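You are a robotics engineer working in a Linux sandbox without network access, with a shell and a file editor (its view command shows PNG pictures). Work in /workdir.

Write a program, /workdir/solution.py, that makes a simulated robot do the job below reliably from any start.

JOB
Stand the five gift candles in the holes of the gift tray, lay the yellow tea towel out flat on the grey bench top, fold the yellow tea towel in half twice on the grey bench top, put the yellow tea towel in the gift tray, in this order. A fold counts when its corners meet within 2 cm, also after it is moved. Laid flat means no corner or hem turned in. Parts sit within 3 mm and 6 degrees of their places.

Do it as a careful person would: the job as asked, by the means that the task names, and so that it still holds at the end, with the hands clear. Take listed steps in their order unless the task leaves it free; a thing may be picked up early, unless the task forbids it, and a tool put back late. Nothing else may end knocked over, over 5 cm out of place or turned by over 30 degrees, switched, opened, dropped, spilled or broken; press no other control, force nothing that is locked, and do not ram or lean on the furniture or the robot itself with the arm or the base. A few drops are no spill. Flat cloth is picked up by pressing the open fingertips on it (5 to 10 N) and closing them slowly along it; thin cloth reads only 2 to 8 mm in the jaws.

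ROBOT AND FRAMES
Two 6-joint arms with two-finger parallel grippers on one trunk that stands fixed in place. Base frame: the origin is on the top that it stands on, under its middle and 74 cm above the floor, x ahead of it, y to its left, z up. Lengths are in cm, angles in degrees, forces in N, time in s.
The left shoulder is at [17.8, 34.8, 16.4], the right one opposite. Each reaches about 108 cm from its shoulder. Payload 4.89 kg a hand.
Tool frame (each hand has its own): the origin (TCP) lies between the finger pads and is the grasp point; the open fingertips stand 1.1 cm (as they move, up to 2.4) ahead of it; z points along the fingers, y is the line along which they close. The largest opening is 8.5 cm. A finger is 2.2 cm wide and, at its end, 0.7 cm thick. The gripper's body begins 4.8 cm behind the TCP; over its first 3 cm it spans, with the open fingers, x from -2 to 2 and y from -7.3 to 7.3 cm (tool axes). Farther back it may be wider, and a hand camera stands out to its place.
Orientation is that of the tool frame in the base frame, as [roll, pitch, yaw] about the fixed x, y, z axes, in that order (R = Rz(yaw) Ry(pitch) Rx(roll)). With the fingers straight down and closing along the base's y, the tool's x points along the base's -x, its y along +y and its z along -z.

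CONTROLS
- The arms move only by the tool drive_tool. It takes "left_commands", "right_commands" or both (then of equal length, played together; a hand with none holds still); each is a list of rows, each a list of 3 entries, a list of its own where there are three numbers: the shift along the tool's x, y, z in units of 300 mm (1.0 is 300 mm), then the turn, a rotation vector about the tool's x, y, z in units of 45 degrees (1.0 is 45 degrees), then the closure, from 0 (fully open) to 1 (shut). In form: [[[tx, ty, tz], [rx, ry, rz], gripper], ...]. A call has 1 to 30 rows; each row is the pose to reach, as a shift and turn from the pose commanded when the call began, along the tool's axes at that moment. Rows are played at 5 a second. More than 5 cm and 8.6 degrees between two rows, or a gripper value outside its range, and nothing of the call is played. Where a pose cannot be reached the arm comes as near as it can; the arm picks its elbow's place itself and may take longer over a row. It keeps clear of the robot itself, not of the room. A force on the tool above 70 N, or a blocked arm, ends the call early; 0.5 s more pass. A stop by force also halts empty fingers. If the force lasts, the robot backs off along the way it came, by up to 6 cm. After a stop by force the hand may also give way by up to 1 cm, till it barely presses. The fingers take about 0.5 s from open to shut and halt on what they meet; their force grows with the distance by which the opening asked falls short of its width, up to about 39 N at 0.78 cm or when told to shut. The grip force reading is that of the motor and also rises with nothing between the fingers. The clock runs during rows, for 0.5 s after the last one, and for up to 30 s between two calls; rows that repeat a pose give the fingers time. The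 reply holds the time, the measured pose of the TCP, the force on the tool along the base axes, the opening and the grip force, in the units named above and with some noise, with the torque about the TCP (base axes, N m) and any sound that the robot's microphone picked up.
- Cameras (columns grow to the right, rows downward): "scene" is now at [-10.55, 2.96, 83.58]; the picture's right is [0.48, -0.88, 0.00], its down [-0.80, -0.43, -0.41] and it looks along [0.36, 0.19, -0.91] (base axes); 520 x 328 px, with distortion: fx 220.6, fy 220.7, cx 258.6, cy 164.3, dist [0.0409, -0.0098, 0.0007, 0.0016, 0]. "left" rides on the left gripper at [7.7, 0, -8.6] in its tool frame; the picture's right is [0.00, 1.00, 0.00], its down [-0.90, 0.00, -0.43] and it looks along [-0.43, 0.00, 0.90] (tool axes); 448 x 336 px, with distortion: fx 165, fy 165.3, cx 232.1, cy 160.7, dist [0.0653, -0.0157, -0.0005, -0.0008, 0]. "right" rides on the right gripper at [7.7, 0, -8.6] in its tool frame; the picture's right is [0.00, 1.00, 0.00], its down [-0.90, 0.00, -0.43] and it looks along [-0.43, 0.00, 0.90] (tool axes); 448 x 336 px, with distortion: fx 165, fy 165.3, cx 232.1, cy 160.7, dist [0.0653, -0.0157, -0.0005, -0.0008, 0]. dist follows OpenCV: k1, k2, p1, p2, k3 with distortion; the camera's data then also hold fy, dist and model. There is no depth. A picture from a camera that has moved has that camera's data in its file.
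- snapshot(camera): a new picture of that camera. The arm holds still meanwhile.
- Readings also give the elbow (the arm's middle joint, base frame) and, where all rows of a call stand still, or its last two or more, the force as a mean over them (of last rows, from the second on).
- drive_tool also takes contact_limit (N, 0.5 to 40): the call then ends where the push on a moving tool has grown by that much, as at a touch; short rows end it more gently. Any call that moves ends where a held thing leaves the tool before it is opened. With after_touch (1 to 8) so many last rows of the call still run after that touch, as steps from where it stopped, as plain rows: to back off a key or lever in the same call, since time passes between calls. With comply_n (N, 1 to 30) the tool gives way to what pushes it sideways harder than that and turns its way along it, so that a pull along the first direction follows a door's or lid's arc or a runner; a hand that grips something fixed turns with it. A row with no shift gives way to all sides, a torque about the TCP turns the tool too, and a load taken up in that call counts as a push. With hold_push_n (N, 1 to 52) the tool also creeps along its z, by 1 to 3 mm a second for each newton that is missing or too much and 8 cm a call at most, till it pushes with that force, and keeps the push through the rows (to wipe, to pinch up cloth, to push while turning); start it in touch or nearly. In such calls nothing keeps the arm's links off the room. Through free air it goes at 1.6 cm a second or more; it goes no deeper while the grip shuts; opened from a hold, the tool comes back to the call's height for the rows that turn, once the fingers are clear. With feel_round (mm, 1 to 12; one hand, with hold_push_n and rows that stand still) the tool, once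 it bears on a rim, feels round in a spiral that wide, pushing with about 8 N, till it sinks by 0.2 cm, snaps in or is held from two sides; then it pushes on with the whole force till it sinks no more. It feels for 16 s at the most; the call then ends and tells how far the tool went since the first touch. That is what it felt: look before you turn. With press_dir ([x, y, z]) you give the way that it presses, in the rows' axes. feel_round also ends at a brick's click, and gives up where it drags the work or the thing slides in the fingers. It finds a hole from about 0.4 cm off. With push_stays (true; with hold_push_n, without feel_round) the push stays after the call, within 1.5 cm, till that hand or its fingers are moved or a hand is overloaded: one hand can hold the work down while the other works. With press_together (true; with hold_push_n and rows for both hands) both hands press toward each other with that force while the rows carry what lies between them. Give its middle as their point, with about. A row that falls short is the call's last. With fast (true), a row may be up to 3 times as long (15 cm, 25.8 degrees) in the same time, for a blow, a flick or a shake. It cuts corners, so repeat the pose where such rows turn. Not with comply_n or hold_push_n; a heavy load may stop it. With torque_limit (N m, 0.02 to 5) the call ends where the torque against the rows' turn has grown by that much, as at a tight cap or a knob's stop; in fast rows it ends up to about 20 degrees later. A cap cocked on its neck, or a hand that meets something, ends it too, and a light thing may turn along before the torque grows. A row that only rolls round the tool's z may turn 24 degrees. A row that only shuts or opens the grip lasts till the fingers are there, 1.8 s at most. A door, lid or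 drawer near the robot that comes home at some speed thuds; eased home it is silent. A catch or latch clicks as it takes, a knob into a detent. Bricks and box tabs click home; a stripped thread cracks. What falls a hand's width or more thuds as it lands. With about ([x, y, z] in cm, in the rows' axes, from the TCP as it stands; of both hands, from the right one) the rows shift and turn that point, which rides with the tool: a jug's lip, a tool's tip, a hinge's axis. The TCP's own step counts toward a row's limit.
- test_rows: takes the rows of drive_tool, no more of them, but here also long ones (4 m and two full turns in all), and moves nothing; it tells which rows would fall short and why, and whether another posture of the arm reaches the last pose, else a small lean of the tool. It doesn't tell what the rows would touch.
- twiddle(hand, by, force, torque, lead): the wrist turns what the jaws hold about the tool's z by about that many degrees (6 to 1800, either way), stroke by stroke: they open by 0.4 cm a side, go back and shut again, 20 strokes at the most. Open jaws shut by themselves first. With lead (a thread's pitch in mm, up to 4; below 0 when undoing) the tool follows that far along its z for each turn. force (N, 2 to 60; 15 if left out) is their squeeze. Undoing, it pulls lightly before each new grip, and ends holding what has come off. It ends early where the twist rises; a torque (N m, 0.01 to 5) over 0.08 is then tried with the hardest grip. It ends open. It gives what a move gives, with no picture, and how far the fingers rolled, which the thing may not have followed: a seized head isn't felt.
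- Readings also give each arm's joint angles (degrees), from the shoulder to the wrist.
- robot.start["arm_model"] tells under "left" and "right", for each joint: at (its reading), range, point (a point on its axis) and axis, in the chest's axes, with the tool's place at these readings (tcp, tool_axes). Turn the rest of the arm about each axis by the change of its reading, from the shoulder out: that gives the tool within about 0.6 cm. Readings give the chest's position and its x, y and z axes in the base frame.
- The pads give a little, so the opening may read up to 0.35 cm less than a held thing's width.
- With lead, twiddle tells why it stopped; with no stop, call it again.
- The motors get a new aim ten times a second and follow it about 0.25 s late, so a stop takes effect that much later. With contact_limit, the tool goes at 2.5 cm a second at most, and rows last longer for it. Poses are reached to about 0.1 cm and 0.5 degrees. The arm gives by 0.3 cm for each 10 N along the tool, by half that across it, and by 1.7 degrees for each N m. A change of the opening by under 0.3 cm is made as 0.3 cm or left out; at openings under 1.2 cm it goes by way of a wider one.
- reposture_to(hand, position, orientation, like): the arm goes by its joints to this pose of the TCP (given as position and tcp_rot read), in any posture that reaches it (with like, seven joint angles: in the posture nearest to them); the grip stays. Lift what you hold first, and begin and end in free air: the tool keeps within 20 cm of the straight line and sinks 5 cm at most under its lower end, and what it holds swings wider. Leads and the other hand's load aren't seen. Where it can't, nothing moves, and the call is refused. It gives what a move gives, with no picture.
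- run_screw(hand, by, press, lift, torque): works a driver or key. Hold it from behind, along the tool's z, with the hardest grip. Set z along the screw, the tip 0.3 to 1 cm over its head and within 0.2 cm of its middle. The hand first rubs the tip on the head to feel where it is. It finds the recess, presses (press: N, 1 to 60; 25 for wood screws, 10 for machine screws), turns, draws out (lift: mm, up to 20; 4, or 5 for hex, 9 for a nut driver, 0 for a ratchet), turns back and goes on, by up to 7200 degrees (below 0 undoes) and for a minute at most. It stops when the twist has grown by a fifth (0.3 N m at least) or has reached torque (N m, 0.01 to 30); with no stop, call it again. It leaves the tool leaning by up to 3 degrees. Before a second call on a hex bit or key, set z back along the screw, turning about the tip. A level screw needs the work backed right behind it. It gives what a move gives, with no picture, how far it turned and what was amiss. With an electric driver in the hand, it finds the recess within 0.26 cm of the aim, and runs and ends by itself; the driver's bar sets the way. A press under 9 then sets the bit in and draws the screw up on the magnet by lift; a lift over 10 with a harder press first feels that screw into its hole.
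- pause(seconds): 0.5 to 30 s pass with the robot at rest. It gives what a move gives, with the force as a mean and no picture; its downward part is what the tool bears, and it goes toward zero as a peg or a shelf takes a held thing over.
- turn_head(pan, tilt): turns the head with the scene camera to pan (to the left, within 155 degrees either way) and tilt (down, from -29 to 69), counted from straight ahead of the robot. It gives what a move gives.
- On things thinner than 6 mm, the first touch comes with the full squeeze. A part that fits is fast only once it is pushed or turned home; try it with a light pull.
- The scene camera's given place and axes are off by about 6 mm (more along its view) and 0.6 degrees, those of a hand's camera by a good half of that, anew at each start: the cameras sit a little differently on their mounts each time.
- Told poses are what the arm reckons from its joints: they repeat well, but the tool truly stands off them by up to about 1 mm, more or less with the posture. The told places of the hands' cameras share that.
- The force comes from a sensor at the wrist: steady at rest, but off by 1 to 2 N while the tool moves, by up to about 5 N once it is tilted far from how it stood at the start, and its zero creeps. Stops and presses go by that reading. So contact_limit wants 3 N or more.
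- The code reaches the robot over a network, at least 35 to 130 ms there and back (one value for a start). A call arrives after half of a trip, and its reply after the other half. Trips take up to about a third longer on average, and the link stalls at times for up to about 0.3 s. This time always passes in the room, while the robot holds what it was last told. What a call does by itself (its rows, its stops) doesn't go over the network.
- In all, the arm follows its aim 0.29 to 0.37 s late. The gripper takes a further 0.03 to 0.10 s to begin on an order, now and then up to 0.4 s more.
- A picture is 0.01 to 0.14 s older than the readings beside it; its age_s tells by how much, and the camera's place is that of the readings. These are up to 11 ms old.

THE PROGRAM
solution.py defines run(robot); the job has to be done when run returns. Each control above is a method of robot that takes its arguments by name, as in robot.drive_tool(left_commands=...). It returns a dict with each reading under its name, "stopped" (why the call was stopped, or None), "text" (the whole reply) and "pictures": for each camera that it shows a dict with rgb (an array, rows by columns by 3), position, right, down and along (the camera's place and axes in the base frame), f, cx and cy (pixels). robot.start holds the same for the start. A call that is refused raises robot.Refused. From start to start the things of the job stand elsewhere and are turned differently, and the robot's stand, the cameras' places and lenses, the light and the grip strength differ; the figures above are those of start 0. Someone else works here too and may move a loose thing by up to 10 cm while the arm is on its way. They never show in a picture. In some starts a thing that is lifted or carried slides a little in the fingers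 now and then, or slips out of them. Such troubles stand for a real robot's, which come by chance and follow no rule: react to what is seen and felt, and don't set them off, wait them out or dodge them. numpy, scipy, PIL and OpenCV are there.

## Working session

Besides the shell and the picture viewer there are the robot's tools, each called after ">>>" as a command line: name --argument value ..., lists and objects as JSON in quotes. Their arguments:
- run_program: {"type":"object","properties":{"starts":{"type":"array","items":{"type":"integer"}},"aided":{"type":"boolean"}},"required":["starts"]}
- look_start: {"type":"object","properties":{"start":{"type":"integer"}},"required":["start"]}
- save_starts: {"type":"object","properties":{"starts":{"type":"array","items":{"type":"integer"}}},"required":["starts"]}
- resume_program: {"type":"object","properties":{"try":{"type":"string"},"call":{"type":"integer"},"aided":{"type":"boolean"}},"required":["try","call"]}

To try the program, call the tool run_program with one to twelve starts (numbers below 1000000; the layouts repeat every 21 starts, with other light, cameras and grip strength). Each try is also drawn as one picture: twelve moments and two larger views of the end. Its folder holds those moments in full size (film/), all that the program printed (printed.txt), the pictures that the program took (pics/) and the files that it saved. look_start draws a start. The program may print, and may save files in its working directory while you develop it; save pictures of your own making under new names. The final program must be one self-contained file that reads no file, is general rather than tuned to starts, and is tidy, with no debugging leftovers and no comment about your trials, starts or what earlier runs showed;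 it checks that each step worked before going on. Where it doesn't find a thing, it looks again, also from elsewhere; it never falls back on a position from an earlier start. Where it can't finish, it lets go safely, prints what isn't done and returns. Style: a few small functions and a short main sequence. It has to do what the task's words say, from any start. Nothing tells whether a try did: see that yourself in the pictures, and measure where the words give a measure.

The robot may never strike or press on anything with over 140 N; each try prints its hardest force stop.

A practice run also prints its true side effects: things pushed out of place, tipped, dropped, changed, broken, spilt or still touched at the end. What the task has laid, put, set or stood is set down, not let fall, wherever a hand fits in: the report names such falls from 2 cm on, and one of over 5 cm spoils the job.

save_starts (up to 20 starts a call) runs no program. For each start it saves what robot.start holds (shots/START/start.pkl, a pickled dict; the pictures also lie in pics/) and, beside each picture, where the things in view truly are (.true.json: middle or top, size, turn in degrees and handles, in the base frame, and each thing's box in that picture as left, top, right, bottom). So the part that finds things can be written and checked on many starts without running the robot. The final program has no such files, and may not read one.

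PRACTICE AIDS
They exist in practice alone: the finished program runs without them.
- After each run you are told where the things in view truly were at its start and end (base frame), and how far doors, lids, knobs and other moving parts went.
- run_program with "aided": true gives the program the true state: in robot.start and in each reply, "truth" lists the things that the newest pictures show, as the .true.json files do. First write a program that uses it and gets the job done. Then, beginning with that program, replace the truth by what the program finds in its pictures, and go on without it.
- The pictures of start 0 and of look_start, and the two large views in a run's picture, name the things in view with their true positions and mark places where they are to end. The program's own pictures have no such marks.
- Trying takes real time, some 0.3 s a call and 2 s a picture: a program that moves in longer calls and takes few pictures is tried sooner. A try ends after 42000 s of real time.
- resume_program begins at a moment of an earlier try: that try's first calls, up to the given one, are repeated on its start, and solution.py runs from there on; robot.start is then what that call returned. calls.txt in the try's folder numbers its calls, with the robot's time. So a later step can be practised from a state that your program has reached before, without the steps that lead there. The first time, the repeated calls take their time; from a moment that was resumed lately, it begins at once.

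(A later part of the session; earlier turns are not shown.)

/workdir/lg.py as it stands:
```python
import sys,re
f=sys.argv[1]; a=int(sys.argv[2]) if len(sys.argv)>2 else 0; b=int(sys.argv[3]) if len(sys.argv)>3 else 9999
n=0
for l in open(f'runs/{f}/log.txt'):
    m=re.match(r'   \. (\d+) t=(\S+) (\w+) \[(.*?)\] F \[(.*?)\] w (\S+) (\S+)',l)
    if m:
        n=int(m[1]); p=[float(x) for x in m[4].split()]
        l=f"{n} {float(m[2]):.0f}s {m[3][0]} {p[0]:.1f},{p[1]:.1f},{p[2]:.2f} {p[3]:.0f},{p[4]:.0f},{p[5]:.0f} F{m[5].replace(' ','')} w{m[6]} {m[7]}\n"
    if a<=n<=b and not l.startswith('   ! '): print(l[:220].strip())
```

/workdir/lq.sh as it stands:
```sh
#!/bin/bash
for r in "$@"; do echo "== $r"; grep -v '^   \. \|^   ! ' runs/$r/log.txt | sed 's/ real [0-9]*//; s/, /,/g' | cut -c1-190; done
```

>>> run_program --starts '[22,24,27,31]' --aided true

```text
start 22: the program ran to its end; ended at 366 s after 166 calls; force stops 0; side effects: none; picture: runs/028_start22/film.png
truly, at the start (base frame, cm): gift tray middle [35.3, 21.2, 1.5], turned -86.0 degrees; gift candle middle [49.9, 48.5, 3.5], turned 97.0 degrees; gift candle middle [43.1, 47.7, 3.5], turned 97.0 degrees; gift candle middle [36.4, 46.8, 3.5], turned 97.0 degrees; gift candle middle [29.6, 46.0, 3.5], turned 97.0 degrees; gift candle middle [23.9, 46.5, 3.5], turned 119.0 degrees; yellow tea towel middle [39.0, -8.9, 2.1], its own corners [[28.8, -15.9, 0.1], [33.8, -7.3, 0.1], [34.6, -0.3, 0.9], [53.5, -11.9, 0.1]], 24% lying open; grey bench top top [15.7, -10.3, 0.0], turned -90.0 degrees; gift tray top [35.1, 24.1, 0.5], turned -86.0 degrees; green t-shirt middle [15.6, 69.3, 3.6], its own corners (two of the hem, then the upper outer ends) [[23.6, 69.0, 0.3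], [16.1, 67.1, 0.2], [13.8, 79.3, 0.1], [21.6, 62.2, 0.3]], the middle of its top edge [6.3, 74.7, 0.2], 18% lying open; candle board middle [36.4, 46.8, 0.5], turned 97.0 degrees
truly, at the end (base frame, cm): gift tray middle [35.3, 21.3, 1.5], turned -86.0 degrees; gift candle middle [23.8, 9.0, 3.1], turned 97.0 degrees; gift candle middle [30.1, 9.4, 3.1], turned 172.0 degrees; gift candle middle [42.4, 10.4, 3.1], turned 172.0 degrees; gift candle middle [36.2, 9.9, 3.1], turned 142.0 degrees; gift candle middle [48.5, 10.8, 3.1], turned -106.0 degrees; yellow tea towel middle [39.0, -8.9, 2.1], its own corners [[28.8, -15.9, 0.1], [33.8, -7.3, 0.1], [34.6, -0.3, 0.9], [53.5, -11.9, 0.1]], 24% lying open; grey bench top top [15.7, -10.3, 0.0], turned -90.0 degrees; gift tray top [35.1, 24.2, 0.5], turned -86.0 degrees; tealight pack middle [49.2, -46.8, 1.0], turned 93.0 degrees; birthday candle pack middle [41.4, -46.8, 0.9], turned 93.0 degrees; green mailer right inner wall middle [39.5, -58.6, 0.2], turned to 0.0 degrees (shut 90.0, open 0.0); green mailer right wall top middle [39.5, -62.1, 0.2], turned to 0.0 degrees (shut 90.0, open 0.0); matchbox middle [33.8, -46.8, 0.8], turned 93.0 degrees; green mailer right front ear middle [48.6, -66.7, 0.2], turned to -0.0 degrees (shut 90.0, open 0.0); green mailer right outer wall middle [39.5, -65.7, 0.2], turned to -0.0 degrees (shut 90.0, open 0.0)
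truly, parts that move: green mailer right inner wall turns from 90 (shut) to 0 (open) degrees: 0 at the start, 0 to 0 on the way, 0 at the end; green mailer right wall top turns from 90 (shut) to 0 (open) degrees: 0 at the start, 0 to 0 on the way, 0 at the end; green mailer right front ear turns from 90 (shut) to 0 (open) degrees: -0 at the start, -0 to -0 on the way, -0 at the end; green mailer right outer wall turns from 90 (shut) to 0 (open) degrees: -0 at the start, -0 to -0 on the way, -0 at the end

start 24: the program ran to its end; ended at 859 s after 400 calls; force stops 0; side effects: none; picture: runs/028_start24/film.png
truly, at the start (base frame, cm): gift tray middle [29.6, 10.3, 1.5], turned 60.0 degrees; gift candle middle [50.9, 46.9, 3.5], turned 97.0 degrees; gift candle middle [44.4, 37.1, 1.9], turned 2.0 degrees; gift candle middle [37.7, 53.0, 1.9], turned 4.0 degrees; gift candle middle [32.2, 36.6, 1.9], turned -173.0 degrees; gift candle middle [17.4, 30.1, 1.9], turned 87.0 degrees; yellow tea towel middle [35.6, -19.3, 2.1], its own corners [[24.1, -24.8, 0.1], [31.1, -18.0, 0.1], [35.5, -11.6, 4.8], [52.5, -25.8, 0.2]], 24% lying open; grey bench top top [15.7, -10.4, 0.0], turned -90.0 degrees; gift tray top [28.2, 7.7, 0.5], turned 60.0 degrees; tealight pack middle [49.2, -46.8, 1.0], turned 93.0 degrees; birthday candle pack middle [41.4, -46.8, 0.9], turned 93.0 degrees; matchbox middle [33.8, -46.8, 0.8], turned 93.0 degrees; green mailer right inner wall middle [39.5, -58.6, 0.2], turned to 0.0 degrees (shut 90.0, open 0.0); green mailer right front ear middle [48.6, -66.7, 0.2], turned to -0.0 degrees (shut 90.0, open 0.0); green mailer right wall top middle [39.5, -62.1, 0.2], turned to 0.0 degrees (shut 90.0, open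 0.0)
truly, at the end (base frame, cm): gift tray middle [30.7, 18.0, 1.5], turned 97.0 degrees; gift candle middle [35.5, 30.2, 3.1], turned 150.0 degrees; gift candle middle [23.3, 28.8, 3.1], turned -79.0 degrees; gift candle middle [41.7, 30.9, 3.1], turned -126.0 degrees; gift candle middle [29.3, 29.4, 3.1], turned 75.0 degrees; gift candle middle [34.1, 15.0, 2.4], turned 90.0 degrees; yellow tea towel middle [35.6, -19.2, 2.0], its own corners [[24.1, -24.8, 0.1], [31.1, -18.0, 0.1], [37.7, -12.0, 4.4], [52.5, -25.8, 0.2]], 24% lying open; grey bench top top [15.7, -10.4, 0.0], turned -90.0 degrees; gift tray top [31.0, 15.2, 0.5], turned 97.0 degrees; tealight pack middle [49.2, -46.8, 1.0], turned 93.0 degrees; birthday candle pack middle [41.4, -46.8, 0.9], turned 93.0 degrees; green mailer right inner wall middle [39.5, -58.6, 0.2], turned to 0.0 degrees (shut 90.0, open 0.0); green mailer right wall top middle [39.5, -62.1, 0.2], turned to 0.0 degrees (shut 90.0, open 0.0); matchbox middle [33.8, -46.8, 0.8], turned 93.0 degrees; green mailer right front ear middle [48.6, -66.7, 0.2], turned to -0.0 degrees (shut 90.0, open 0.0); green mailer right outer wall middle [39.5, -65.7, 0.2], turned to -0.0 degrees (shut 90.0, open 0.0)
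truly, parts that move: green mailer right inner wall turns from 90 (shut) to 0 (open) degrees: 0 at the start, 0 to 0 on the way, 0 at the end; green mailer right front ear turns from 90 (shut) to 0 (open) degrees: -0 at the start, -0 to -0 on the way, -0 at the end; green mailer right wall top turns from 90 (shut) to 0 (open) degrees: 0 at the start, 0 to 0 on the way, 0 at the end; green mailer right outer wall turns from 90 (shut) to 0 (open) degrees: -0 at the start, -0 to -0 on the way, -0 at the end; green mailer front wall turns from 90 (shut) to 0 (open) degrees: 0 at the start, 0 to 0 on the way, 0 at the end
solution.py:698: RuntimeWarning: divide by zero encountered in divide
  log("  above", round(above, 2), force, torque, bearing_side / force[2])  # dbg
solution.py:698: RuntimeWarning: invalid value encountered in divide
  log("  above", round(above, 2), force, torque, bearing_side / force[2])  # dbg

start 27: the program ran to its end; ended at 883 s after 399 calls; force stops 0; side effects: none; picture: runs/028_start27/film.png
truly, at the start (base frame, cm): gift tray middle [37.3, 15.5, 1.5], turned 95.0 degrees; gift candle middle [42.9, 35.3, 1.9], turned 177.0 degrees; gift candle middle [42.4, 51.8, 1.9], turned -179.0 degrees; gift candle middle [51.2, 36.0, 1.9], turned 3.0 degrees; gift candle middle [30.2, 35.4, 1.9], turned -180.0 degrees; gift candle middle [23.5, 50.9, 1.9], turned -178.0 degrees; yellow tea towel middle [29.6, -11.5, 2.3], its own corners [[20.3, -20.0, 0.1], [23.5, -11.5, 0.1], [22.3, -5.9, 0.1], [47.2, -12.1, 0.1]], 23% lying open; grey bench top top [15.7, -10.4, 0.0], turned -90.0 degrees; gift tray top [37.6, 12.6, 0.5], turned 95.0 degrees; tealight pack middle [49.2, -46.8, 1.0], turned 93.0 degrees; birthday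 candle pack middle [41.4, -46.8, 0.9], turned 93.0 degrees; green t-shirt middle [15.7, 69.3, 3.6], its own corners (two of the hem, then the upper outer ends) [[23.6, 69.0, 0.3], [16.1, 67.1, 0.2], [13.8, 79.3, 0.1], [21.6, 62.2, 0.3]], the middle of its top edge [6.3, 74.6, 0.2], 18% lying open
truly, at the end (base frame, cm): gift tray middle [37.3, 15.6, 1.5], turned 95.0 degrees; gift candle middle [42.4, 27.6, 3.1], turned 69.0 degrees; gift candle middle [34.8, 16.7, 3.1], turned 75.0 degrees; gift candle middle [40.8, 11.6, 3.1], turned -121.0 degrees; gift candle middle [30.0, 26.5, 3.1], turned -122.0 degrees; gift candle middle [34.7, 8.6, 3.1], turned 83.0 degrees; yellow tea towel middle [29.6, -11.5, 2.3], its own corners [[20.3, -20.0, 0.1], [23.5, -11.5, 0.1], [22.3, -5.9, 0.1], [47.2, -12.1, 0.1]], 23% lying open; grey bench top top [15.7, -10.4, 0.0], turned -90.0 degrees; gift tray top [37.6, 12.7, 0.5], turned 95.0 degrees; tealight pack middle [49.2, -46.8, 1.0], turned 93.0 degrees; birthday candle pack middle [41.4, -46.8, 0.9], turned 93.0 degrees; green mailer right inner wall middle [39.5, -58.6, 0.2], turned to 0.0 degrees (shut 90.0, open 0.0); green mailer right wall top middle [39.5, -62.1, 0.2], turned to 0.0 degrees (shut 90.0, open 0.0); matchbox middle [33.8, -46.8, 0.8], turned 93.0 degrees; green mailer right front ear middle [48.6, -66.7, 0.2], turned to -0.0 degrees (shut 90.0, open 0.0); green mailer right outer wall middle [39.5, -65.7, 0.2], turned to -0.0 degrees (shut 90.0, open 0.0)
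truly, parts that move: green mailer right inner wall turns from 90 (shut) to 0 (open) degrees: 0 at the start, 0 to 0 on the way, 0 at the end; green mailer right wall top turns from 90 (shut) to 0 (open) degrees: 0 at the start, 0 to 0 on the way, 0 at the end; green mailer right front ear turns from 90 (shut) to 0 (open) degrees: -0 at the start, -0 to -0 on the way, -0 at the end; green mailer right outer wall turns from 90 (shut) to 0 (open) degrees: -0 at the start, -0 to -0 on the way, -0 at the end; green mailer right lid wing turns from 90 (shut) to 0 (open) degrees: 0 at the start, 0 to 0 on the way, 0 at the end; green mailer back wall turns from 90 (shut) to 0 (open) degrees: -0 at the start, -0 to -0 on the way, -0 at the end
solution.py:698: RuntimeWarning: divide by zero encountered in divide
  log("  above", round(above, 2), force, torque, bearing_side / force[2])  # dbg
solution.py:698: RuntimeWarning: invalid value encountered in divide
  log("  above", round(above, 2), force, torque, bearing_side / force[2])  # dbg

start 31: the program ran to its end; ended at 794 s after 362 calls; force stops 0; side effects: none; picture: runs/028_start31/film.png
truly, at the start (base frame, cm): gift tray middle [26.8, 16.3, 1.5], turned 12.0 degrees; gift candle middle [48.6, 44.0, 3.5], turned 86.0 degrees; gift candle middle [41.8, 52.4, 1.9], turned -7.0 degrees; gift candle middle [37.2, 38.1, 3.0], turned -165.0 degrees; gift candle middle [17.5, 56.4, 1.9], turned -115.0 degrees; yellow tea towel middle [40.4, -10.0, 2.1], its own corners [[28.6, -13.4, 0.1], [36.1, -7.0, 0.1], [37.3, -2.3, 0.1], [55.2, -20.2, 0.1]], 25% lying open; grey bench top top [15.7, -10.4, 0.0], turned -90.0 degrees; gift tray top [23.9, 15.7, 0.5], turned 12.0 degrees; candle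 board middle [35.0, 44.9, 0.5], turned 86.0 degrees
truly, at the end (base frame, cm): gift tray middle [26.8, 16.3, 1.5], turned 12.0 degrees; gift candle middle [39.4, 12.6, 3.1], turned 86.0 degrees; gift candle middle [26.7, 14.7, 3.1], turned -132.0 degrees; gift candle middle [38.1, 18.6, 3.1], turned 130.0 degrees; gift candle middle [36.9, 24.7, 3.1], turned -140.0 degrees; gift candle middle [35.6, 30.8, 3.1], turned -57.0 degrees; yellow tea towel middle [40.4, -10.0, 2.1], its own corners [[28.6, -13.4, 0.1], [36.1, -7.0, 0.1], [37.3, -2.3, 0.1], [55.2, -20.2, 0.1]], 25% lying open; grey bench top top [15.7, -10.4, 0.0], turned -90.0 degrees; gift tray top [24.0, 15.7, 0.5], turned 12.0 degrees; candle board middle [35.0, 44.9, 0.5], turned 86.0 degrees; tealight pack middle [49.2, -46.8, 1.0], turned 93.0 degrees; birthday candle pack middle [41.4, -46.8, 0.9], turned 93.0 degrees; green mailer right inner wall middle [39.5, -58.6, 0.2], turned to 0.0 degrees (shut 90.0, open 0.0); green mailer right wall top middle [39.5, -62.1, 0.2], turned to 0.0 degrees (shut 90.0, open 0.0); matchbox middle [33.8, -46.8, 0.8], turned 93.0 degrees; green mailer right front ear middle [48.6, -66.7, 0.2], turned to -0.0 degrees (shut 90.0, open 0.0)
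truly, parts that move: green mailer right inner wall turns from 90 (shut) to 0 (open) degrees: 0 at the start, 0 to 0 on the way, 0 at the end; green mailer front wall turns from 90 (shut) to 0 (open) degrees: 0 at the start, 0 to 0 on the way, 0 at the end; green mailer lid turns from 90 (shut) to 0 (open) degrees: -0 at the start, -0 to -0 on the way, -0 at the end; green mailer right outer wall turns from 90 (shut) to 0 (open) degrees: -0 at the start, -0 to -0 on the way, -0 at the end; green mailer right back ear turns from 90 (shut) to 0 (open) degrees: 0 at the start, 0 to 0 on the way, 0 at the end; green mailer right lid wing turns from 90 (shut) to 0 (open) degrees: 0 at the start, 0 to 0 on the way, 0 at the end; green mailer right wall top turns from 90 (shut) to 0 (open) degrees: 0 at the start, 0 to 0 on the way, 0 at the end; green mailer right front ear turns from 90 (shut) to 0 (open) degrees: -0 at the start, -0 to -0 on the way, -0 at the end
```

```bash
cd /workdir; ./lq.sh 028_start22 028_start24
```

```text
== 028_start22
# survey 23 49.8 [35.34 21.16] -85.6 [0 0 0 0 0]
  scores [0.88 0.88 0.84 0.77 0.72 0.37]
  inspect 29 [ 0.34 -0.09 -0.51] 0:0 s0.88 [ 0.12 -0.17 -0.02] 0:0 s0.68
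  hold (0,1.5) [43.   47.53  3.57] [43.   47.53  6.07 -0.   -0.   15.  ]
  still there 0.58
  goal [30.04  9.22  3.1 ] [-0. -0. 90.]
  held 36 [ 0.    0.04 -0.12] 0:0 s0.00
  above 0.11 [ 0.  -0.1  1.4] [2. 3. 1.] [-2.14  1.79  0.  ]
# survey 45 102.7 [35.32 21.21] -85.6 [0 1 0 0 0]
  scores [0.85 0.84 0.8  0.79 0.43 0.36]
  inspect 51 [ 0.41 -0.02 -0.49] 0:0 s0.85 [ 0.1  -0.1   0.14] 0:0 s0.71
  hold (0,1.5) [36.25 46.7   3.41] [36.25 46.7   5.91 -0.   -0.   15.  ]
  still there 0.61
  goal [42.38 10.22  3.1 ] [-0. -0. 90.]
  held 58 [ 0.06 -0.01  0.12] 0:0 s0.00
  OFFSET (0.4,0)
  above 1.6 [0.  0.  1.8] [ 3. -1.  1.] [ 0.56  1.67 -0.  ]
  above 1.6 [0.5 0.2 2.2] [-1.  2.  0.] [-2.07 -0.92  0.  ]
  above 1.61 [ 0.  -0.1  1.4] [2. 0. 3.] [0.   1.79 0.  ]
  above 1.6 [ 0.1 -0.3  1.8] [ 2. -1.  1.] [ 0.27  1.96 -0.  ]
  above 1.6 [ 0.3 -0.3  1.1] [4. 1. 1.] [-2.3   5.03  0.  ]
  above 1.59 [0.4 0.5 1.6] [-8.  5.  2.] [-4.4  -6.59  0.  ]
  goal [42.39 10.21  3.1 ] [-0. -0. 90.]
  held 73 [0.09 0.03 0.05] 0:0 s0.00
  above -0.08 [0.2 0.  1.4] [-1.  4.  0.] [-3.59 -0.71  0.  ]
# survey 82 180.8 [35.34 21.23] -85.6 [0 1 0 1 0]
  scores [0.9  0.8  0.79]
  inspect 88 [-0.02  0.22  0.1 ] 0:0 s0.79 [ 0.05 -0.12 -0.06] 0:0 s0.69
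  hold (15,1.5) [29.58 45.88  3.57] [29.83 45.94  6.04 14.49  3.88 15.  ]
  still there 0.57
  goal [36.23  9.76  3.1 ] [ 7.5  12.99 60.  ]
  held 95 [ 0.03  0.08 -0.11] 0:1 s0.00
  OFFSET (0,-0.35)
  above 1.77 [ 0.1 -0.4  1.2] [ 2. -3.  0.] [ 2.21  3.58 -0.  ]
  above 1.78 [-0.1  0.   1.8] [-3.  2.  1.] [-0.7  -1.44  0.  ]
  above 1.8 [0.2 0.2 1.5] [-7.  7.  1.] [-5.21 -5.12  0.  ]
  above 1.78 [0.  0.3 1.2] [-5. -1.  1.] [ 0.96 -5.21  0.  ]
  above 1.67 [-0.6  0.1  1.3] [6. 5. 0.] [-1.38  4.45  0.  ]
  above 1.78 [-0.1  0.4  1.8] [-3. -4.  4.] [ 2.63 -2.57  0.  ]
  goal [36.2   9.73  3.1 ] [ 7.5  12.99 60.  ]
  held 110 [ 0.08  0.08 -0.1 ] 0:0 s0.00
  OFFSET (-0.2,0.2)
  above 0.11 [ 0.  -1.   1.5] [11. -3.  1.] [ 2.13 10.93 -0.  ]
# survey 119 256.1 [35.31 21.25] -85.7 [0 1 1 1 0]
  scores [0.8  0.73 0.43]
  inspect 125 [ 0.45  0.03 -0.71] 0:0 s0.80 [ 0.1  -0.02  0.14] 0:0 s0.76
  hold (0,1.5) [49.75 48.48  3.41] [49.75 48.48  5.91 -0.   -0.   15.  ]
  still there 0.55
  goal [23.82  8.84  3.1 ] [-0. -0. 15.]
  held 132 [0.05 0.11 0.06] 0:1 s0.00
  above 1.51 [-0.6  0.2 -0.8] [-4.  0.  0.] [-3.82  6.27 -0.  ]
  above -0.03 [ 0.3 -0.1  1.8] [2. 5. 2.] [-3.63  1.39  0.  ]
# survey 143 308.3 [35.38 21.4 ] -86.1 [1 1 1 1 0]
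  scores [0.77 0.42]
  inspect 149 [ 0.49 -0.08 -0.42] 0:0 s0.77 [ 0.11 -0.03 -0.03] 0:0 s0.70
  hold (-15,1.5) [23.81 46.47  3.57] [ 24.07  46.47   6.04  15.    -0.   180.  ]
  still there 0.65
  goal [48.52 10.76  3.1 ] [-10.61  10.61 -45.  ]
  held 157 [-0.04  0.03 -0.01] 0:0 s0.00
  above 0.01 [ 0.6 -0.1  0.9] [-3.  3. -1.] [-6.89 -2.59  0.  ]
# survey 166 366.2 [35.27 21.45] -85.6 [1 1 1 1 1]
  scores [0.43]
== 028_start24
# survey 23 47.2 [29.57 10.28] 60.1 [0 0 0 0 0]
  scores [0.88 0.87 0.86 0.85 0.81 0.61]
  inspect 29 [ 0.32 -0.24 -0.3 ] 0:0 s0.86 [ 0.14 -0.07 -0.17] 0:0 s0.75
  hold (0,1.5) [50.85 46.83  3.71] [50.85 46.83  6.21 -0.   -0.   15.  ]
  still there 0.52
  goal [40.68 17.16  3.1 ] [-0. -0. 45.]
  held 36 [-0.04 -0.01 -0.31] 0:0 s0.00
  above 0.27 [ 0.1 -0.2  2.2] [6. 0. 1.] [-0.23  3.19  0.  ]
# survey 45 98.7 [29.64 10.27] 60.2 [0 1 0 0 0]
  scores [0.87 0.85 0.85 0.79 0.56]
  inspect 51 [ 0.61 -0.15 -0.87] 59:90 s0.79 [ 0.05 -0.05  0.06] 90:90 s0.82
  hold (135,-1.4) [17.33 30.05  1.87] [19.43 29.93  2.57 44.93 -2.59 -3.3 ]
  still there 0.79
TROUBLE the way to the candle is blocked
# survey 62 136.3 [29.65 10.26] 60.2 [0 1 0 0 0]
  scores [0.89 0.88 0.85 0.8  0.49 0.35]
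  inspect 68 [ 0.23 -0.01 -0.19] 90:90 s0.85 [ 0.14  0.02 -0.07] 90:90 s0.76
  hold (53,1.5) [44.31 37.12  2.02] [ 44.42  35.02   2.82   2.01 -36.95  93.15]
  still there 0.84
  goal [29.99 23.32  3.1 ] [45.9 26.5 30. ]
  held 75 [ 0.04  0.05 -0.16] 0:0 s0.00
  OFFSET (0.4,0)
  above 0.07 [-0.5 -0.4  1.4] [ 3. -5. -2.] [ 5.94  3.89 -0.  ]
# survey 84 189.7 [29.74 10.22] 60.1 [0 1 0 1 0]
  scores [0.87 0.84 0.79 0.63]
  inspect 90 [ 0.11 -0.1  -0.09] 90:90 s0.87 [ 0.08 -0.02 -0.07] 90:90 s0.79
  hold (-53,1.5) [32.16 36.58  1.99] [ 32.42  34.49   2.79   4.65 -36.71 -82.83]
  still there 0.86
  goal [35.47 20.19  3.1 ] [-26.5 -45.9  60. ]
  held 97 [-0.09 -0.04 -0.16] 0:0 s0.00
  above 1.77 [-0.9 -0.6  0.1] [ 1.  0. -1.] [41.92 37.52 -0.  ]
  above 0.13 [-0.7  0.4  1.3] [ -4. -10. -10.] [ 9.82 -5.22  0.  ]
# survey 108 248.9 [29.76 10.2 ] 60.1 [0 1 1 1 0]
  scores [0.87 0.8  0.5 ]
  inspect 114 [ 0.59 -0.14 -0.72] 62:90 s0.80 [ 0.03 -0.03  0.07] 90:90 s0.81
  hold (135,1.4) [17.34 30.07  1.84] [16.65 30.12  2.55 44.9  -3.04 -3.88]
  still there 0.8
  goal [25.31 11.69  2.4 ] [-45.  -0. 180.]
   !! margin left -0.7 [ 24.02  17.08  13.   -19.38 -33.76 125.61]
   !! left hand out of reach,approached as far as the arm can: row 26 (row 26: joint 6 at its end (1 is at the shoulder); short by 0.2 cm and 3.0 degrees)
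  held 121 [0.82 0.8  0.46] 90:143 s0.00
  OFFSET (0,-0.35)
   !! margin left -1.8 [ 24.02  17.54  13.01 -16.98 -33.95 121.62]
   !! left hand out of reach,approached as far as the arm can: row 1 (row 1: joint 6 at its end (1 is at the shoulder); short by 0.1 cm and 6.0 degrees)
  above 9.9 [-0.1 -0.3 -0.4] [ 8. -1.  1.] [ -2.63 -22.48   0.  ]
   !! margin left -0.3 [ 24.11  17.59  13.01 -11.37 -24.71 121.39]
  goal [25.3  11.75  2.4 ] [-45.  -0. 180.]
   !! margin left -1.4 [ 30.59  13.41  17.   -16.85  -8.76 143.97]
   !! left hand out of reach,approached as far as the arm can: row 27 (row 27: joint 6 at its end (1 is at the shoulder); short by 0.4 cm and 8.0 degrees)
  held 126 [0.43 0.5  0.6 ] 90:128 s0.00
  OFFSET (-0.2,0.2)
   !! margin left -1.9 [ 30.47  13.43  15.77 -13.71  -2.76 145.82]
   !! left hand out of reach,approached as far as the arm can: row 2 (row 2: joint 6 at its end (1 is at the shoulder); short by 0.4 cm and 1.0 degrees)
  above 13.83 [-0.3  0.5  0.3] [-8. -2. -3.] [ 10.67 -32.18   0.  ]
   !! margin left -0.2 [ 30.95  13.72  16.94  -7.92   3.02 142.37]
  goal [25.31 11.67  2.4 ] [-45.  -0. 180.]
   !! margin left -1.4 [ 30.58  13.35  16.99 -16.87  -8.69 144.  ]
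   !! left hand out of reach,approached as far as the arm can: row 27 (row 27: joint 6 at its end (1 is at the shoulder); short by 0.4 cm and 8.0 degrees)
  held 131 [0.4  0.52 0.53] 90:128 s0.00
   !! margin left -1.5 [ 30.78  13.53  16.81 -16.37 -11.18 142.96]
   !! left hand out of reach,approached as far as the arm can: row 5 (row 5: joint 6 at its end (1 is at the shoulder); short by 0.3 cm and 9.0 degrees)
  above 13.74 [-0.5 -0.1  0. ] [ 1. -7. -1.] [inf inf nan]
   !! margin left -0.2 [ 31.06  13.79  16.85  -8.19   2.34 142.4 ]
  goal [25.31 11.64  2.4 ] [-45.  -0. 180.]
   !! margin left -1.3 [ 30.99  15.42  20.15 -20.52 -21.87 138.43]
   !! left hand out of reach,approached as far as the arm can: row 25 (row 25: joint 6 at its end (1 is at the shoulder); short by 0.5 cm and 8.0 degrees)
  held 140 [0.49 0.66 0.51] 90:130 s0.00
   !! margin left -1.9 [ 30.88  15.45  18.99 -18.07 -14.61 139.87]
   !! left hand out of reach,approached as far as the arm can: row 2 (row 2: joint 6 at its end (1 is at the shoulder); short by 0.4 cm and 1.0 degrees)
  above 16.97 [-0.3 -0.6  0.2] [ 7. -4.  1.] [25.65 44.92 -0.  ]
   !! margin left -1.1 [ 31.28  15.79  20.08 -16.22 -15.08 136.89]
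   !! heard: thud
   !! margin left -1.6 [ 30.3   14.87  26.95 -16.22 -15.08 136.89]
   !! left hand out of reach,approached as far as the arm can: row 3 (row 3: joint 6 at its end (1 is at the shoulder); short by 0.8 cm and 1.0 degrees)
   !! margin left -0.5 [ 30.85  15.5   23.58 -10.11 -12.63 136.29]
# survey 149 345.1 [29.71 10.25] 60.0 [0 1 1 1 0]
  scores [0.83 0.66 0.6 ]
  inspect 155 [ 0.35 -0.28 -1.22] 59:90 s0.66 [ 0.06  0.05 -0.26] 90:90 s0.53
  hold (-90,0) [14.26 10.55  2.66] [  14.48   10.43    3.63   13.15   -7.22 -118.84]
  still there 0.49
  goal [25.26 11.73  2.4 ] [0. 0. 0.]
  held 162 [-0.16 -0.05 -1.01] 90:62 s0.00
  above 1.88 [ 0.4 -0.3 -0.6] [4. 1. 0.] [ 4.07 -8.47 -0.  ]
  above 1.86 [-0.3 -0.2  0.6] [ 3. -7.  1.] [13.47  6.2  -0.  ]
  above 1.83 [-0.1  0.2  0.9] [-4. -4.  2.] [ 4.84 -5.24  0.  ]
  above 1.83 [ 0.4 -0.7  0.2] [11.  2.  1.] [-17.2  67.6   0. ]
  above 1.82 [ 0.2 -0.1  1. ] [1. 0. 2.] [-0.72  1.36  0.  ]
  above 1.79 [-0.4  0.   0.7] [ 3. -5.  0.] [ 9.2   4.29 -0.  ]
  goal [34.12 15.11  2.4 ] [0. 0. 0.]
  held 177 [-0.17  0.03 -0.98] 90:66 s0.00
  above 1.8 [0.2 0.1 1. ] [0. 0. 1.] [-0.72 -0.36  0.  ]
  above 1.75 [0.  0.2 0.9] [-3. -5.  1.] [ 5.56 -4.13  0.  ]
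  above 1.78 [-0.3 -0.4  1.2] [ 5. -7.  1.] [ 6.73  5.37 -0.  ]
  above 1.75 [ 0.1 -0.2  2. ] [ 3. -6.  0.] [ 2.82  1.86 -0.  ]
  above 1.72 [-0.3  0.   2.7] [-1. -8.  1.] [ 3.36 -0.37  0.  ]
  above 1.72 [-0.1 -0.1  2.4] [6. 1. 1.] [-0.27  2.65  0.  ]
  goal [34.14 15.1   2.4 ] [0. 0. 0.]
  held 192 [-0.07  0.05 -1.04] 90:69 s0.00
  above 1.68 [ 1.1 -0.4  1.7] [ 6.  8. -1.] [-7.04  4.38  0.  ]
  above 1.69 [ 0.4 -0.3  2.2] [4. 3. 0.] [-2.02  2.31  0.  ]
  above 1.68 [ 0.2 -0.4  2.1] [8. 1. 2.] [-0.82  4.5   0.  ]
  above 1.66 [-0.2  0.7  1.9] [-7. -6.  2.] [ 3.54 -5.01  0.  ]
  above 1.64 [-0.1  0.5  1.5] [-4. -2.  1.] [ 1.57 -3.87  0.  ]
  above 1.65 [ 0.1 -0.5  1.4] [ 8. -2.  0.] [ 1.17  7.   -0.  ]
  goal [34.18 15.25  2.4 ] [0. 0. 0.]
  held 207 [-0.11 -0.01 -1.02] 90:72 s0.00
  above 1.58 [ 0.1 -0.5 -0.2] [ 8. -2.  1.] [ -8.2 -49.    0. ]
  above 1.55 [-0.1 -0.3 -0.1] [ 4. -4.  1.] [-43.6 -50.8   0. ]
  above 1.5 [0.4 0.4 1.3] [-6.  1.  1.] [-1.88 -5.72  0.  ]
  above 1.48 [0.2 0.2 1.5] [-4. -2.  2.] [ 0.85 -3.15  0.  ]
  above 1.46 [0.2 0.4 1.5] [-4. -2.  1.] [ 0.85 -3.63  0.  ]
  above 1.44 [-0.2  0.1  1.3] [-2. -5.  1.] [ 4.4  -1.82  0.  ]
# survey 226 485.9 [30.76 18.  ] 97.1 [0 1 1 1 0]
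  scores [0.87 0.49 0.42]
  inspect 232 [0.13 0.19 0.05] 90:90 s0.87 [ 0.03  0.04 -0.04] 90:90 s0.82
  hold (-53,1.5) [37.69 53.04  1.95] [37.57 55.14  2.75 -2.01 36.95 93.16]
  still there 0.9
  goal [41.65 30.94  3.1 ] [-37.48 -37.48  45.  ]
  held 239 [-0.16 -0.01 -0.09] 0:0 s0.00
  above 1.69 [-0.2  0.  -0.2] [ 2. -3. -3.] [-20.27 -10.56   0.  ]
  above 1.85 [-0.2 -0.4  2.4] [-4.  4. -1.] [-1.84 -1.45  0.  ]
  above 0.32 [ 0.8 -0.9  1.7] [6. 7. 7.] [-6.89  5.45  0.  ]
# survey 252 544.8 [30.61 17.9 ] 96.2 [1 1 1 1 0]
  scores [0.51]
  inspect 258 [ 0.2  -0.1  -0.31] 90:90 s0.51 [ 0.02 -0.03  0.03] 90:90 s0.27
TROUBLE the candle is not where it seemed to be
# survey 266 574.3 [30.63 17.8 ] 96.0 [1 1 1 1 0]
  scores [0.49]
  inspect 272 [ 0.24  0.05 -0.62] 90:90 s0.49 [ 0.01  0.01 -0.09] 90:90 s0.30
TROUBLE the candle is not where it seemed to be
# survey 280 603.2 [30.61 17.84] 96.2 [1 1 1 1 0]
  scores [0.52]
  inspect 286 [ 0.04 -0.16 -0.13] 90:90 s0.52 [-0.01  0.02 -0.07] 90:90 s0.30
TROUBLE the candle is not where it seemed to be
# survey 294 632.8 [30.63 17.87] 96.1 [1 1 1 1 0]
  scores [0.5]
  inspect 300 [ 0.25  0.01 -0.64] 90:90 s0.50 [ 0.07  0.04 -0.03] 90:90 s0.28
TROUBLE the candle is not where it seemed to be
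# survey 308 662.6 [30.64 17.84] 96.2 [1 1 1 1 0]
  scores [0.49]
  inspect 314 [ 0.17 -0.15 -0.34] 90:90 s0.49 [ 0.02  0.01 -0.04] 90:90 s0.28
TROUBLE the candle is not where it seemed to be
# survey 322 692.1 [30.59 17.84] 96.0 [1 1 1 1 0]
  scores [0.5]
  inspect 328 [ 0.18 -0.08 -0.57] 90:90 s0.50 [ 0.35  2.3  -2.64] 23:90 s0.26
TROUBLE the candle is not where it seemed to be
# survey 336 721.5 [30.65 17.95] 96.3 [1 1 1 1 0]
  scores [0.52]
  inspect 342 [ 0.09 -0.1  -0.34] 90:90 s0.52 [ 0.    0.02 -0.1 ] 90:90 s0.30
TROUBLE the candle is not where it seemed to be
# survey 350 751.2 [30.62 17.89] 96.2 [1 1 1 1 0]
  scores [0.51]
  inspect 356 [ 0.1  -0.13 -0.35] 90:90 s0.51 [-0.03  0.01 -0.12] 90:90 s0.29
TROUBLE the candle is not where it seemed to be
# survey 364 780.7 [30.6  17.84] 96.1 [1 1 1 1 0]
  scores [0.51]
  inspect 370 [ 0.05 -0.07 -0.32] 90:90 s0.51 [ 0.    0.02 -0.1 ] 90:90 s0.29
TROUBLE the candle is not where it seemed to be
# survey 378 810.2 [30.59 17.87] 96.0 [1 1 1 1 0]
  scores [0.51]
  inspect 384 [ 0.12 -0.08 -0.37] 90:90 s0.51 [ 0.02  0.02 -0.14] 90:90 s0.30
TROUBLE the candle is not where it seemed to be
# survey 392 840.2 [30.66 17.85] 96.4 [1 1 1 1 0]
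  scores [0.49 0.35]
  inspect 398 [ 0.25 -0.08 -0.45] 90:90 s0.49 [ 0.11 -0.05 -0.31] 90:90 s0.26
TROUBLE the candle is not where it seemed to be
FAILED not all candles stand in their holes
```

```bash
cd /workdir && python3 lg.py 028_start24 155 164 | cut -c1-130; ./lq.sh 028_start27 028_start31 | grep -v "scores\|still there 0.[5-9]" | sed 's/\(above [-0-9.]*\).*/\1/' | awk '/above/{printf "%s",$0; next}{print}' | sed 's/  above//g; s/  */ /g' | cut -c1-130 | awk '/^# survey/{n++} /^==/{n=0} n<=8'
```

```text
156 367s l 15.3,10.1,10.67 13,-8,-119 F0.2,-1.0,1.8 w6.24 0.0
still there 0.49
158 371s l 14.5,10.4,3.59 13,-7,-119 F-0.2,-0.9,1.7 w6.24 0.2
159 373s l 14.4,10.4,3.64 13,-7,-119 F0.3,-0.1,1.4 w4.39 36.8
160 375s l 15.3,10.0,10.45 13,-7,-119 F0.9,-0.5,-2.6 w4.32 37.7
goal [25.26 11.73  2.4 ] [0. 0. 0.]
161 380s l 25.3,11.8,10.01 0,-0,0 F0.3,0.5,1.0 w3.84 36.8
held 162 [-0.16 -0.05 -1.01] 90:62 s0.00
163 384s l 25.3,11.8,5.28 0,-0,-0 F0.7,0.2,0.4 w3.79 37.0
above 1.88 [ 0.4 -0.3 -0.6] [4. 1. 0.] [ 4.07 -8.47 -0.  ]
164 385s l 25.3,11.6,5.90 -0,0,-0 F0.3,0.5,-0.1 w3.79 36.7
== 028_start27
# survey 23 51.2 [37.39 15.5 ] 95.5 [0 0 0 0 0]
 inspect 29 [ 0.2 -0.09 -0.22] 90:90 s0.85 [ 0.04 -0.15 -0.05] 90:90 s0.82
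 hold (53,1.5) [42.89 35.15 1.96] [ 42.8 33.05 2.76 -1.49 -36.97 87.75]
 goal [42.46 27.55 3.1 ] [26.5 45.9 60. ]
 held 36 [-0.02 0.02 -0.14] 0:0 s0.00
 0.02# survey 45 108.5 [37.4 15.5] 95.6 [0 1 0 0 0]
 inspect 51 [ 0.05 -0.15 -0.01] 90:90 s0.84 [-0.03 -0.14 -0.04] 90:90 s0.83
 hold (53,1.5) [51.25 35.86 1.92] [ 51.38 33.76 2.72 2.29 -36.93 93.6 ]
 goal [30.1 26.34 3.1 ] [26.5 45.9 60. ]
 held 58 [ 0.11 0.01 -0.29] 0:0 s0.00
 OFFSET (0.4,0)
 1.87 1.85 1.87 1.86 1.88 1.89 goal [30.12 26.34 3.1 ] [26.5 45.9 60. ]
 held 73 [ 0.11 0.07 -0.25] 0:1 s0.00
 1.78 1.86 1.91 1.86 1.87 1.88 goal [40.7 12.6 3.1] [51.19 13.72 15. ]
 held 88 [ 0.07 -0.01 -0.15] 0:0 s0.00
 OFFSET (0,-0.35)
 0.15# survey 97 215.2 [37.44 15.52] 95.7 [0 1 0 0 0]
 inspect 103 [ 0.08 -0.22 -0.05] 90:90 s0.88 [-0.04 -0.1 -0.06] 90:90 s0.82
 hold (53,1.5) [30.27 35.3 1.94] [ 30.28 33.2 2.74 0.24 -37. 90.42]
 goal [30.14 26.36 3.1 ] [26.5 45.9 60. ]
 held 110 [ 0.08 0.05 -0.14] 0:1 s0.00
 OFFSET (-0.2,0.2)
 0.1# survey 119 269.8 [37.38 15.51] 95.6 [0 1 0 1 0]
 inspect 125 [ 0.03 0.08 -0.01] 90:90 s0.88 [-0.04 -0.09 -0.04] 90:90 s0.82
 hold (-53,1.5) [42.45 51.71 1.92] [42.44 53.82 2.72 -0.19 37. 90.33]
 goal [36.25 26.95 3.1 ] [ 13.72 -51.19 105. ]
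 held 132 [ 0.04 -0.02 -0.02] 0:1 s0.00
 2.04 2.25 goal [36.26 26.82 3.1 ] [ 13.72 -51.19 105. ]
 held 141 [0.02 0.03 0.01] 0:0 s0.00
 2.13 2.17 2.16 2.06 2.05 2.1 goal [34.74 16.58 3.1 ] [-45.9 -26.5 30. ]
 held 158 [ 0.06 -0.02 -0.02] 0:0 s0.00
 -0.09# survey 167 375.7 [37.36 15.5 ] 95.5 [0 1 0 1 0]
 inspect 173 [ 0.13 0.19 -0.16] 90:90 s0.83 [-0.04 -0.13 -0.01] 90:90 s0.82
 hold (-45,1.5) [23.55 50.77 1.89] [23.43 52.98 2.6 -2.33 44.94 93.01]
 goal [36.25 26.94 3.1 ] [ 0. 45. -90.]
 !! the left upper arm leant on something,up to 10 N
 held 180 [ 0.11 -0.05 0.09] 0:3 s0.00
 1.39 1.56 1.58 1.48 1.61 1.62 goal [36.31 26.84 3.1 ] [ 0. 45. -90.]
 held 197 [ 0.09 -0.04 0.13] 0:3 s0.00
 1.6 1.44 1.51 1.33 1.35 1.49 goal [34.74 8.6 3.1 ] [-45. 0. 0.]
 held 214 [0.13 0. 0.06] 0:3 s0.00
 -0.12# survey 223 494.0 [37.35 15.61] 95.7 [0 1 0 1 0]
 inspect 229 [ 0.61 -0.43 -1.45] 25:0 s0.52 [ 0.84 -0.07 -2.01] 18:0 s0.38
TROUBLE the candle is not where it seemed to be
# survey 237 525.0 [37.34 15.58] 95.6 [0 1 0 1 0]
 inspect 243 [ 0.39 -0.8 -1.24] 33:0 s0.48 [-0.01 -3.68 -3.29] 90:0 s0.24
TROUBLE the candle is not where it seemed to be
# survey 251 555.8 [37.35 15.57] 95.5 [0 1 0 1 0]
 inspect 257 [ 0.76 -0.33 -1.63] 25:0 s0.53 [ 0.84 -0.05 -2.12] 19:0 s0.37
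TROUBLE the candle is not where it seemed to be
# survey 265 586.0 [37.36 15.57] 95.6 [0 1 0 1 0]
 inspect 271 [ 0.41 -0.49 -1.54] 29:0 s0.55 [ 1.51 -0.97 -2.45] 90:0 s0.18
TROUBLE the candle is not where it seemed to be
# survey 279 616.7 [37.37 15.56] 95.6 [0 1 0 1 0]
 inspect 285 [ 0.17 -0.91 -0.35] 24:0 s0.50 [ 0.48 -0.39 -0.75] 16:0 s0.39
TROUBLE the candle is not where it seemed to be
# survey 293 646.5 [37.37 15.59] 95.7 [0 1 0 1 0]
 inspect 299 [ 0.83 -1.12 -1.24] 38:0 s0.52 [ 0.48 -4.06 -2.95] 21:0 s0.17
TROUBLE the candle is not where it seemed to be
# survey 307 677.1 [37.36 15.58] 95.6 [0 1 0 1 0]
 inspect 313 [ 0.87 -1.1 -1.22] 38:0 s0.54 [ 0.77 -0.19 -1.55] 17:0 s0.27
TROUBLE the candle is not where it seemed to be
# survey 321 707.9 [37.36 15.61] 95.6 [0 1 0 1 0]
 inspect 327 [ 0.08 -1. -0.54] 29:0 s0.52 [-2.16 -3.51 -1.39] 29:0 s0.30
TROUBLE the candle is not where it seemed to be
== 028_start31
# survey 23 47.9 [26.75 16.3 ] 11.7 [0 0 0 0 0]
 inspect 29 [-0.13 0.17 -0.19] 0:0 s0.84 [ 0.01 -0.17 0.05] 0:0 s0.73
 hold (0,1.5) [48.57 43.83 3.46] [48.57 43.83 5.96 -0. -0. 15. ]
 goal [39.27 12.57 3.1 ] [-0. -0. 15.]
 held 36 [ 0.06 -0.03 -0.45] 0:0 s0.00
 0.37# survey 45 97.6 [26.77 16.32] 11.8 [0 1 0 0 0]
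 inspect 51 [ 0.19 -0.2 -0.34] 0:0 s0.90 [ 0.02 -0.2 -0.22] 0:0 s0.66
 hold (15,1.5) [30.17 42. 3.71] [30.42 42.07 6.17 14.49 3.88 15. ]
 goal [36.76 24.73 3.1 ] [14.49 3.88 15. ]
 held 58 [ 0.06 -0.01 -0.18] 0:2 s0.00
 OFFSET (0.4,0)
 1.82 1.92 1.93 1.89 0.24# survey 75 156.4 [26.81 16.26] 11.6 [0 1 0 1 0]
 inspect 81 [ 0.07 -0.24 -0.02] 50:54 s0.88 [-0.05 -0.04 -0.01] 52:54 s0.81
 hold (30,1.5) [37.25 38.06 2.99] [ 37.25 36.49 4.83 -0.06 -22.49 89.96]
 goal [38.07 18.58 3.1 ] [28.98 7.76 15. ]
 held 88 [ 0.15 -0.02 -0.05] 0:2 s0.00
 0.11# survey 97 208.7 [26.81 16.26] 11.6 [0 1 1 1 0]
 inspect 103 [-0.12 0.31 -0.01] 90:90 s0.83 [-0.03 -0.07 0.03] 90:90 s0.82
 hold (-53,1.5) [41.82 52.33 1.86] [42.1 54.42 2.66 4.94 36.67 82.37]
 goal [35.59 30.71 3.1 ] [ 26.5 45.9 -120. ]
 held 111 [ 0.09 -0.06 -0.22] 0:2 s0.00
 OFFSET (0,-0.35)
 1.74 1.77 1.7 1.67 1.7 1.93 goal [35.57 30.7 3.1 ] [ 26.5 45.9 -120. ]
 held 126 [ 0.06 0.01 -0.66] 0:9 s0.00
 OFFSET (-0.2,0.2)
 2.04 2.02 2.01 2.09 2.07 2.17 goal [26.98 15.65 3.1 ] [ 13.72 51.19 -105. ]
 held 141 [-0.16 0.04 -0.77] 0:9 s0.00
 0.79# survey 150 321.9 [26.83 16.29] 11.7 [0 1 1 1 0]
 inspect 156 [ 0.49 0.08 -0.09] 90:90 s0.81 [-0.02 -0.13 0.09] 90:90 s0.82
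 hold None [17.48 56.27 1.81] None
# survey 162 350.2 [26.82 16.22] 11.6 [0 1 1 1 0]
 inspect 168 [ 0.86 -0.44 -0.92] 26:0 s0.55 [ 1.15 -0.1 -0.28] 31:0 s0.37
TROUBLE the candle is not where it seemed to be
# survey 176 379.7 [26.82 16.31] 11.6 [0 1 1 1 0]
 inspect 182 [ 0.78 -0.54 -0.74] 26:0 s0.56 [ 0.97 -0.13 -0.26] 26:0 s0.37
TROUBLE the candle is not where it seemed to be
# survey 190 408.8 [26.86 16.31] 11.6 [0 1 1 1 0]
 inspect 196 [ 0.75 -0.63 -0.82] 28:0 s0.56 [ 0.43 -0.47 -0.76] 16:0 s0.37
TROUBLE the candle is not where it seemed to be
# survey 204 437.7 [26.76 16.28] 11.5 [0 1 1 1 0]
 inspect 210 [0.44 0.17 0.11] 90:90 s0.84 [-0.05 -0.14 0.09] 90:90 s0.84
 hold (-135,1.4) [17.5 56.26 1.8 ] [ 16.88 56.55 2.51 40.8 -18.98 155.07]
 goal [20.92 19.7 2.4 ] [-28.93 -34.47 50.03]
 held 217 [-0.03 0.04 0.11] 90:90 s0.00
 0.12# survey 226 493.9 [26.83 16.28] 11.7 [0 1 1 1 0]
 inspect 232 [ 0.79 -0.57 -0.71] 27:0 s0.56 [ 1.09 -0.06 -2.58] 17:0 s0.37
TROUBLE the candle is not where it seemed to be
# survey 240 522.9 [26.83 16.3 ] 11.6 [0 1 1 1 0]
 inspect 246 [ 0.44 -0.47 -0.5 ] 51:90 s0.61 [-0.06 -0.12 0.13] 90:90 s0.43
 hold (53,1.5) [20.3 19.98 2.26] [ 21.7 21.55 3.06 24.57 27.66 -131.65]
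 still there 0.2
TROUBLE the candle has been moved
# survey 256 561.2 [26.81 16.32] 11.6 [0 1 1 1 0]
 inspect 262 [ 0.47 -0.49 -0.57] 43:90 s0.60 [-0.04 -0.1 0.07] 90:90 s0.42
 hold (45,1.5) [20.31 20. 2.31] [ 21.75 21.67 3.02 29.32 34.14 -130.68]
 still there 0.27
TROUBLE the candle has been moved
# survey 272 599.7 [26.81 16.26] 11.7 [0 1 1 1 0]
 inspect 278 [ 0.26 -0.33 -0.01] 90:90 s0.59 [ 0. -0.13 -0.06] 90:90 s0.42
TROUBLE the candle is not where it seemed to be
```

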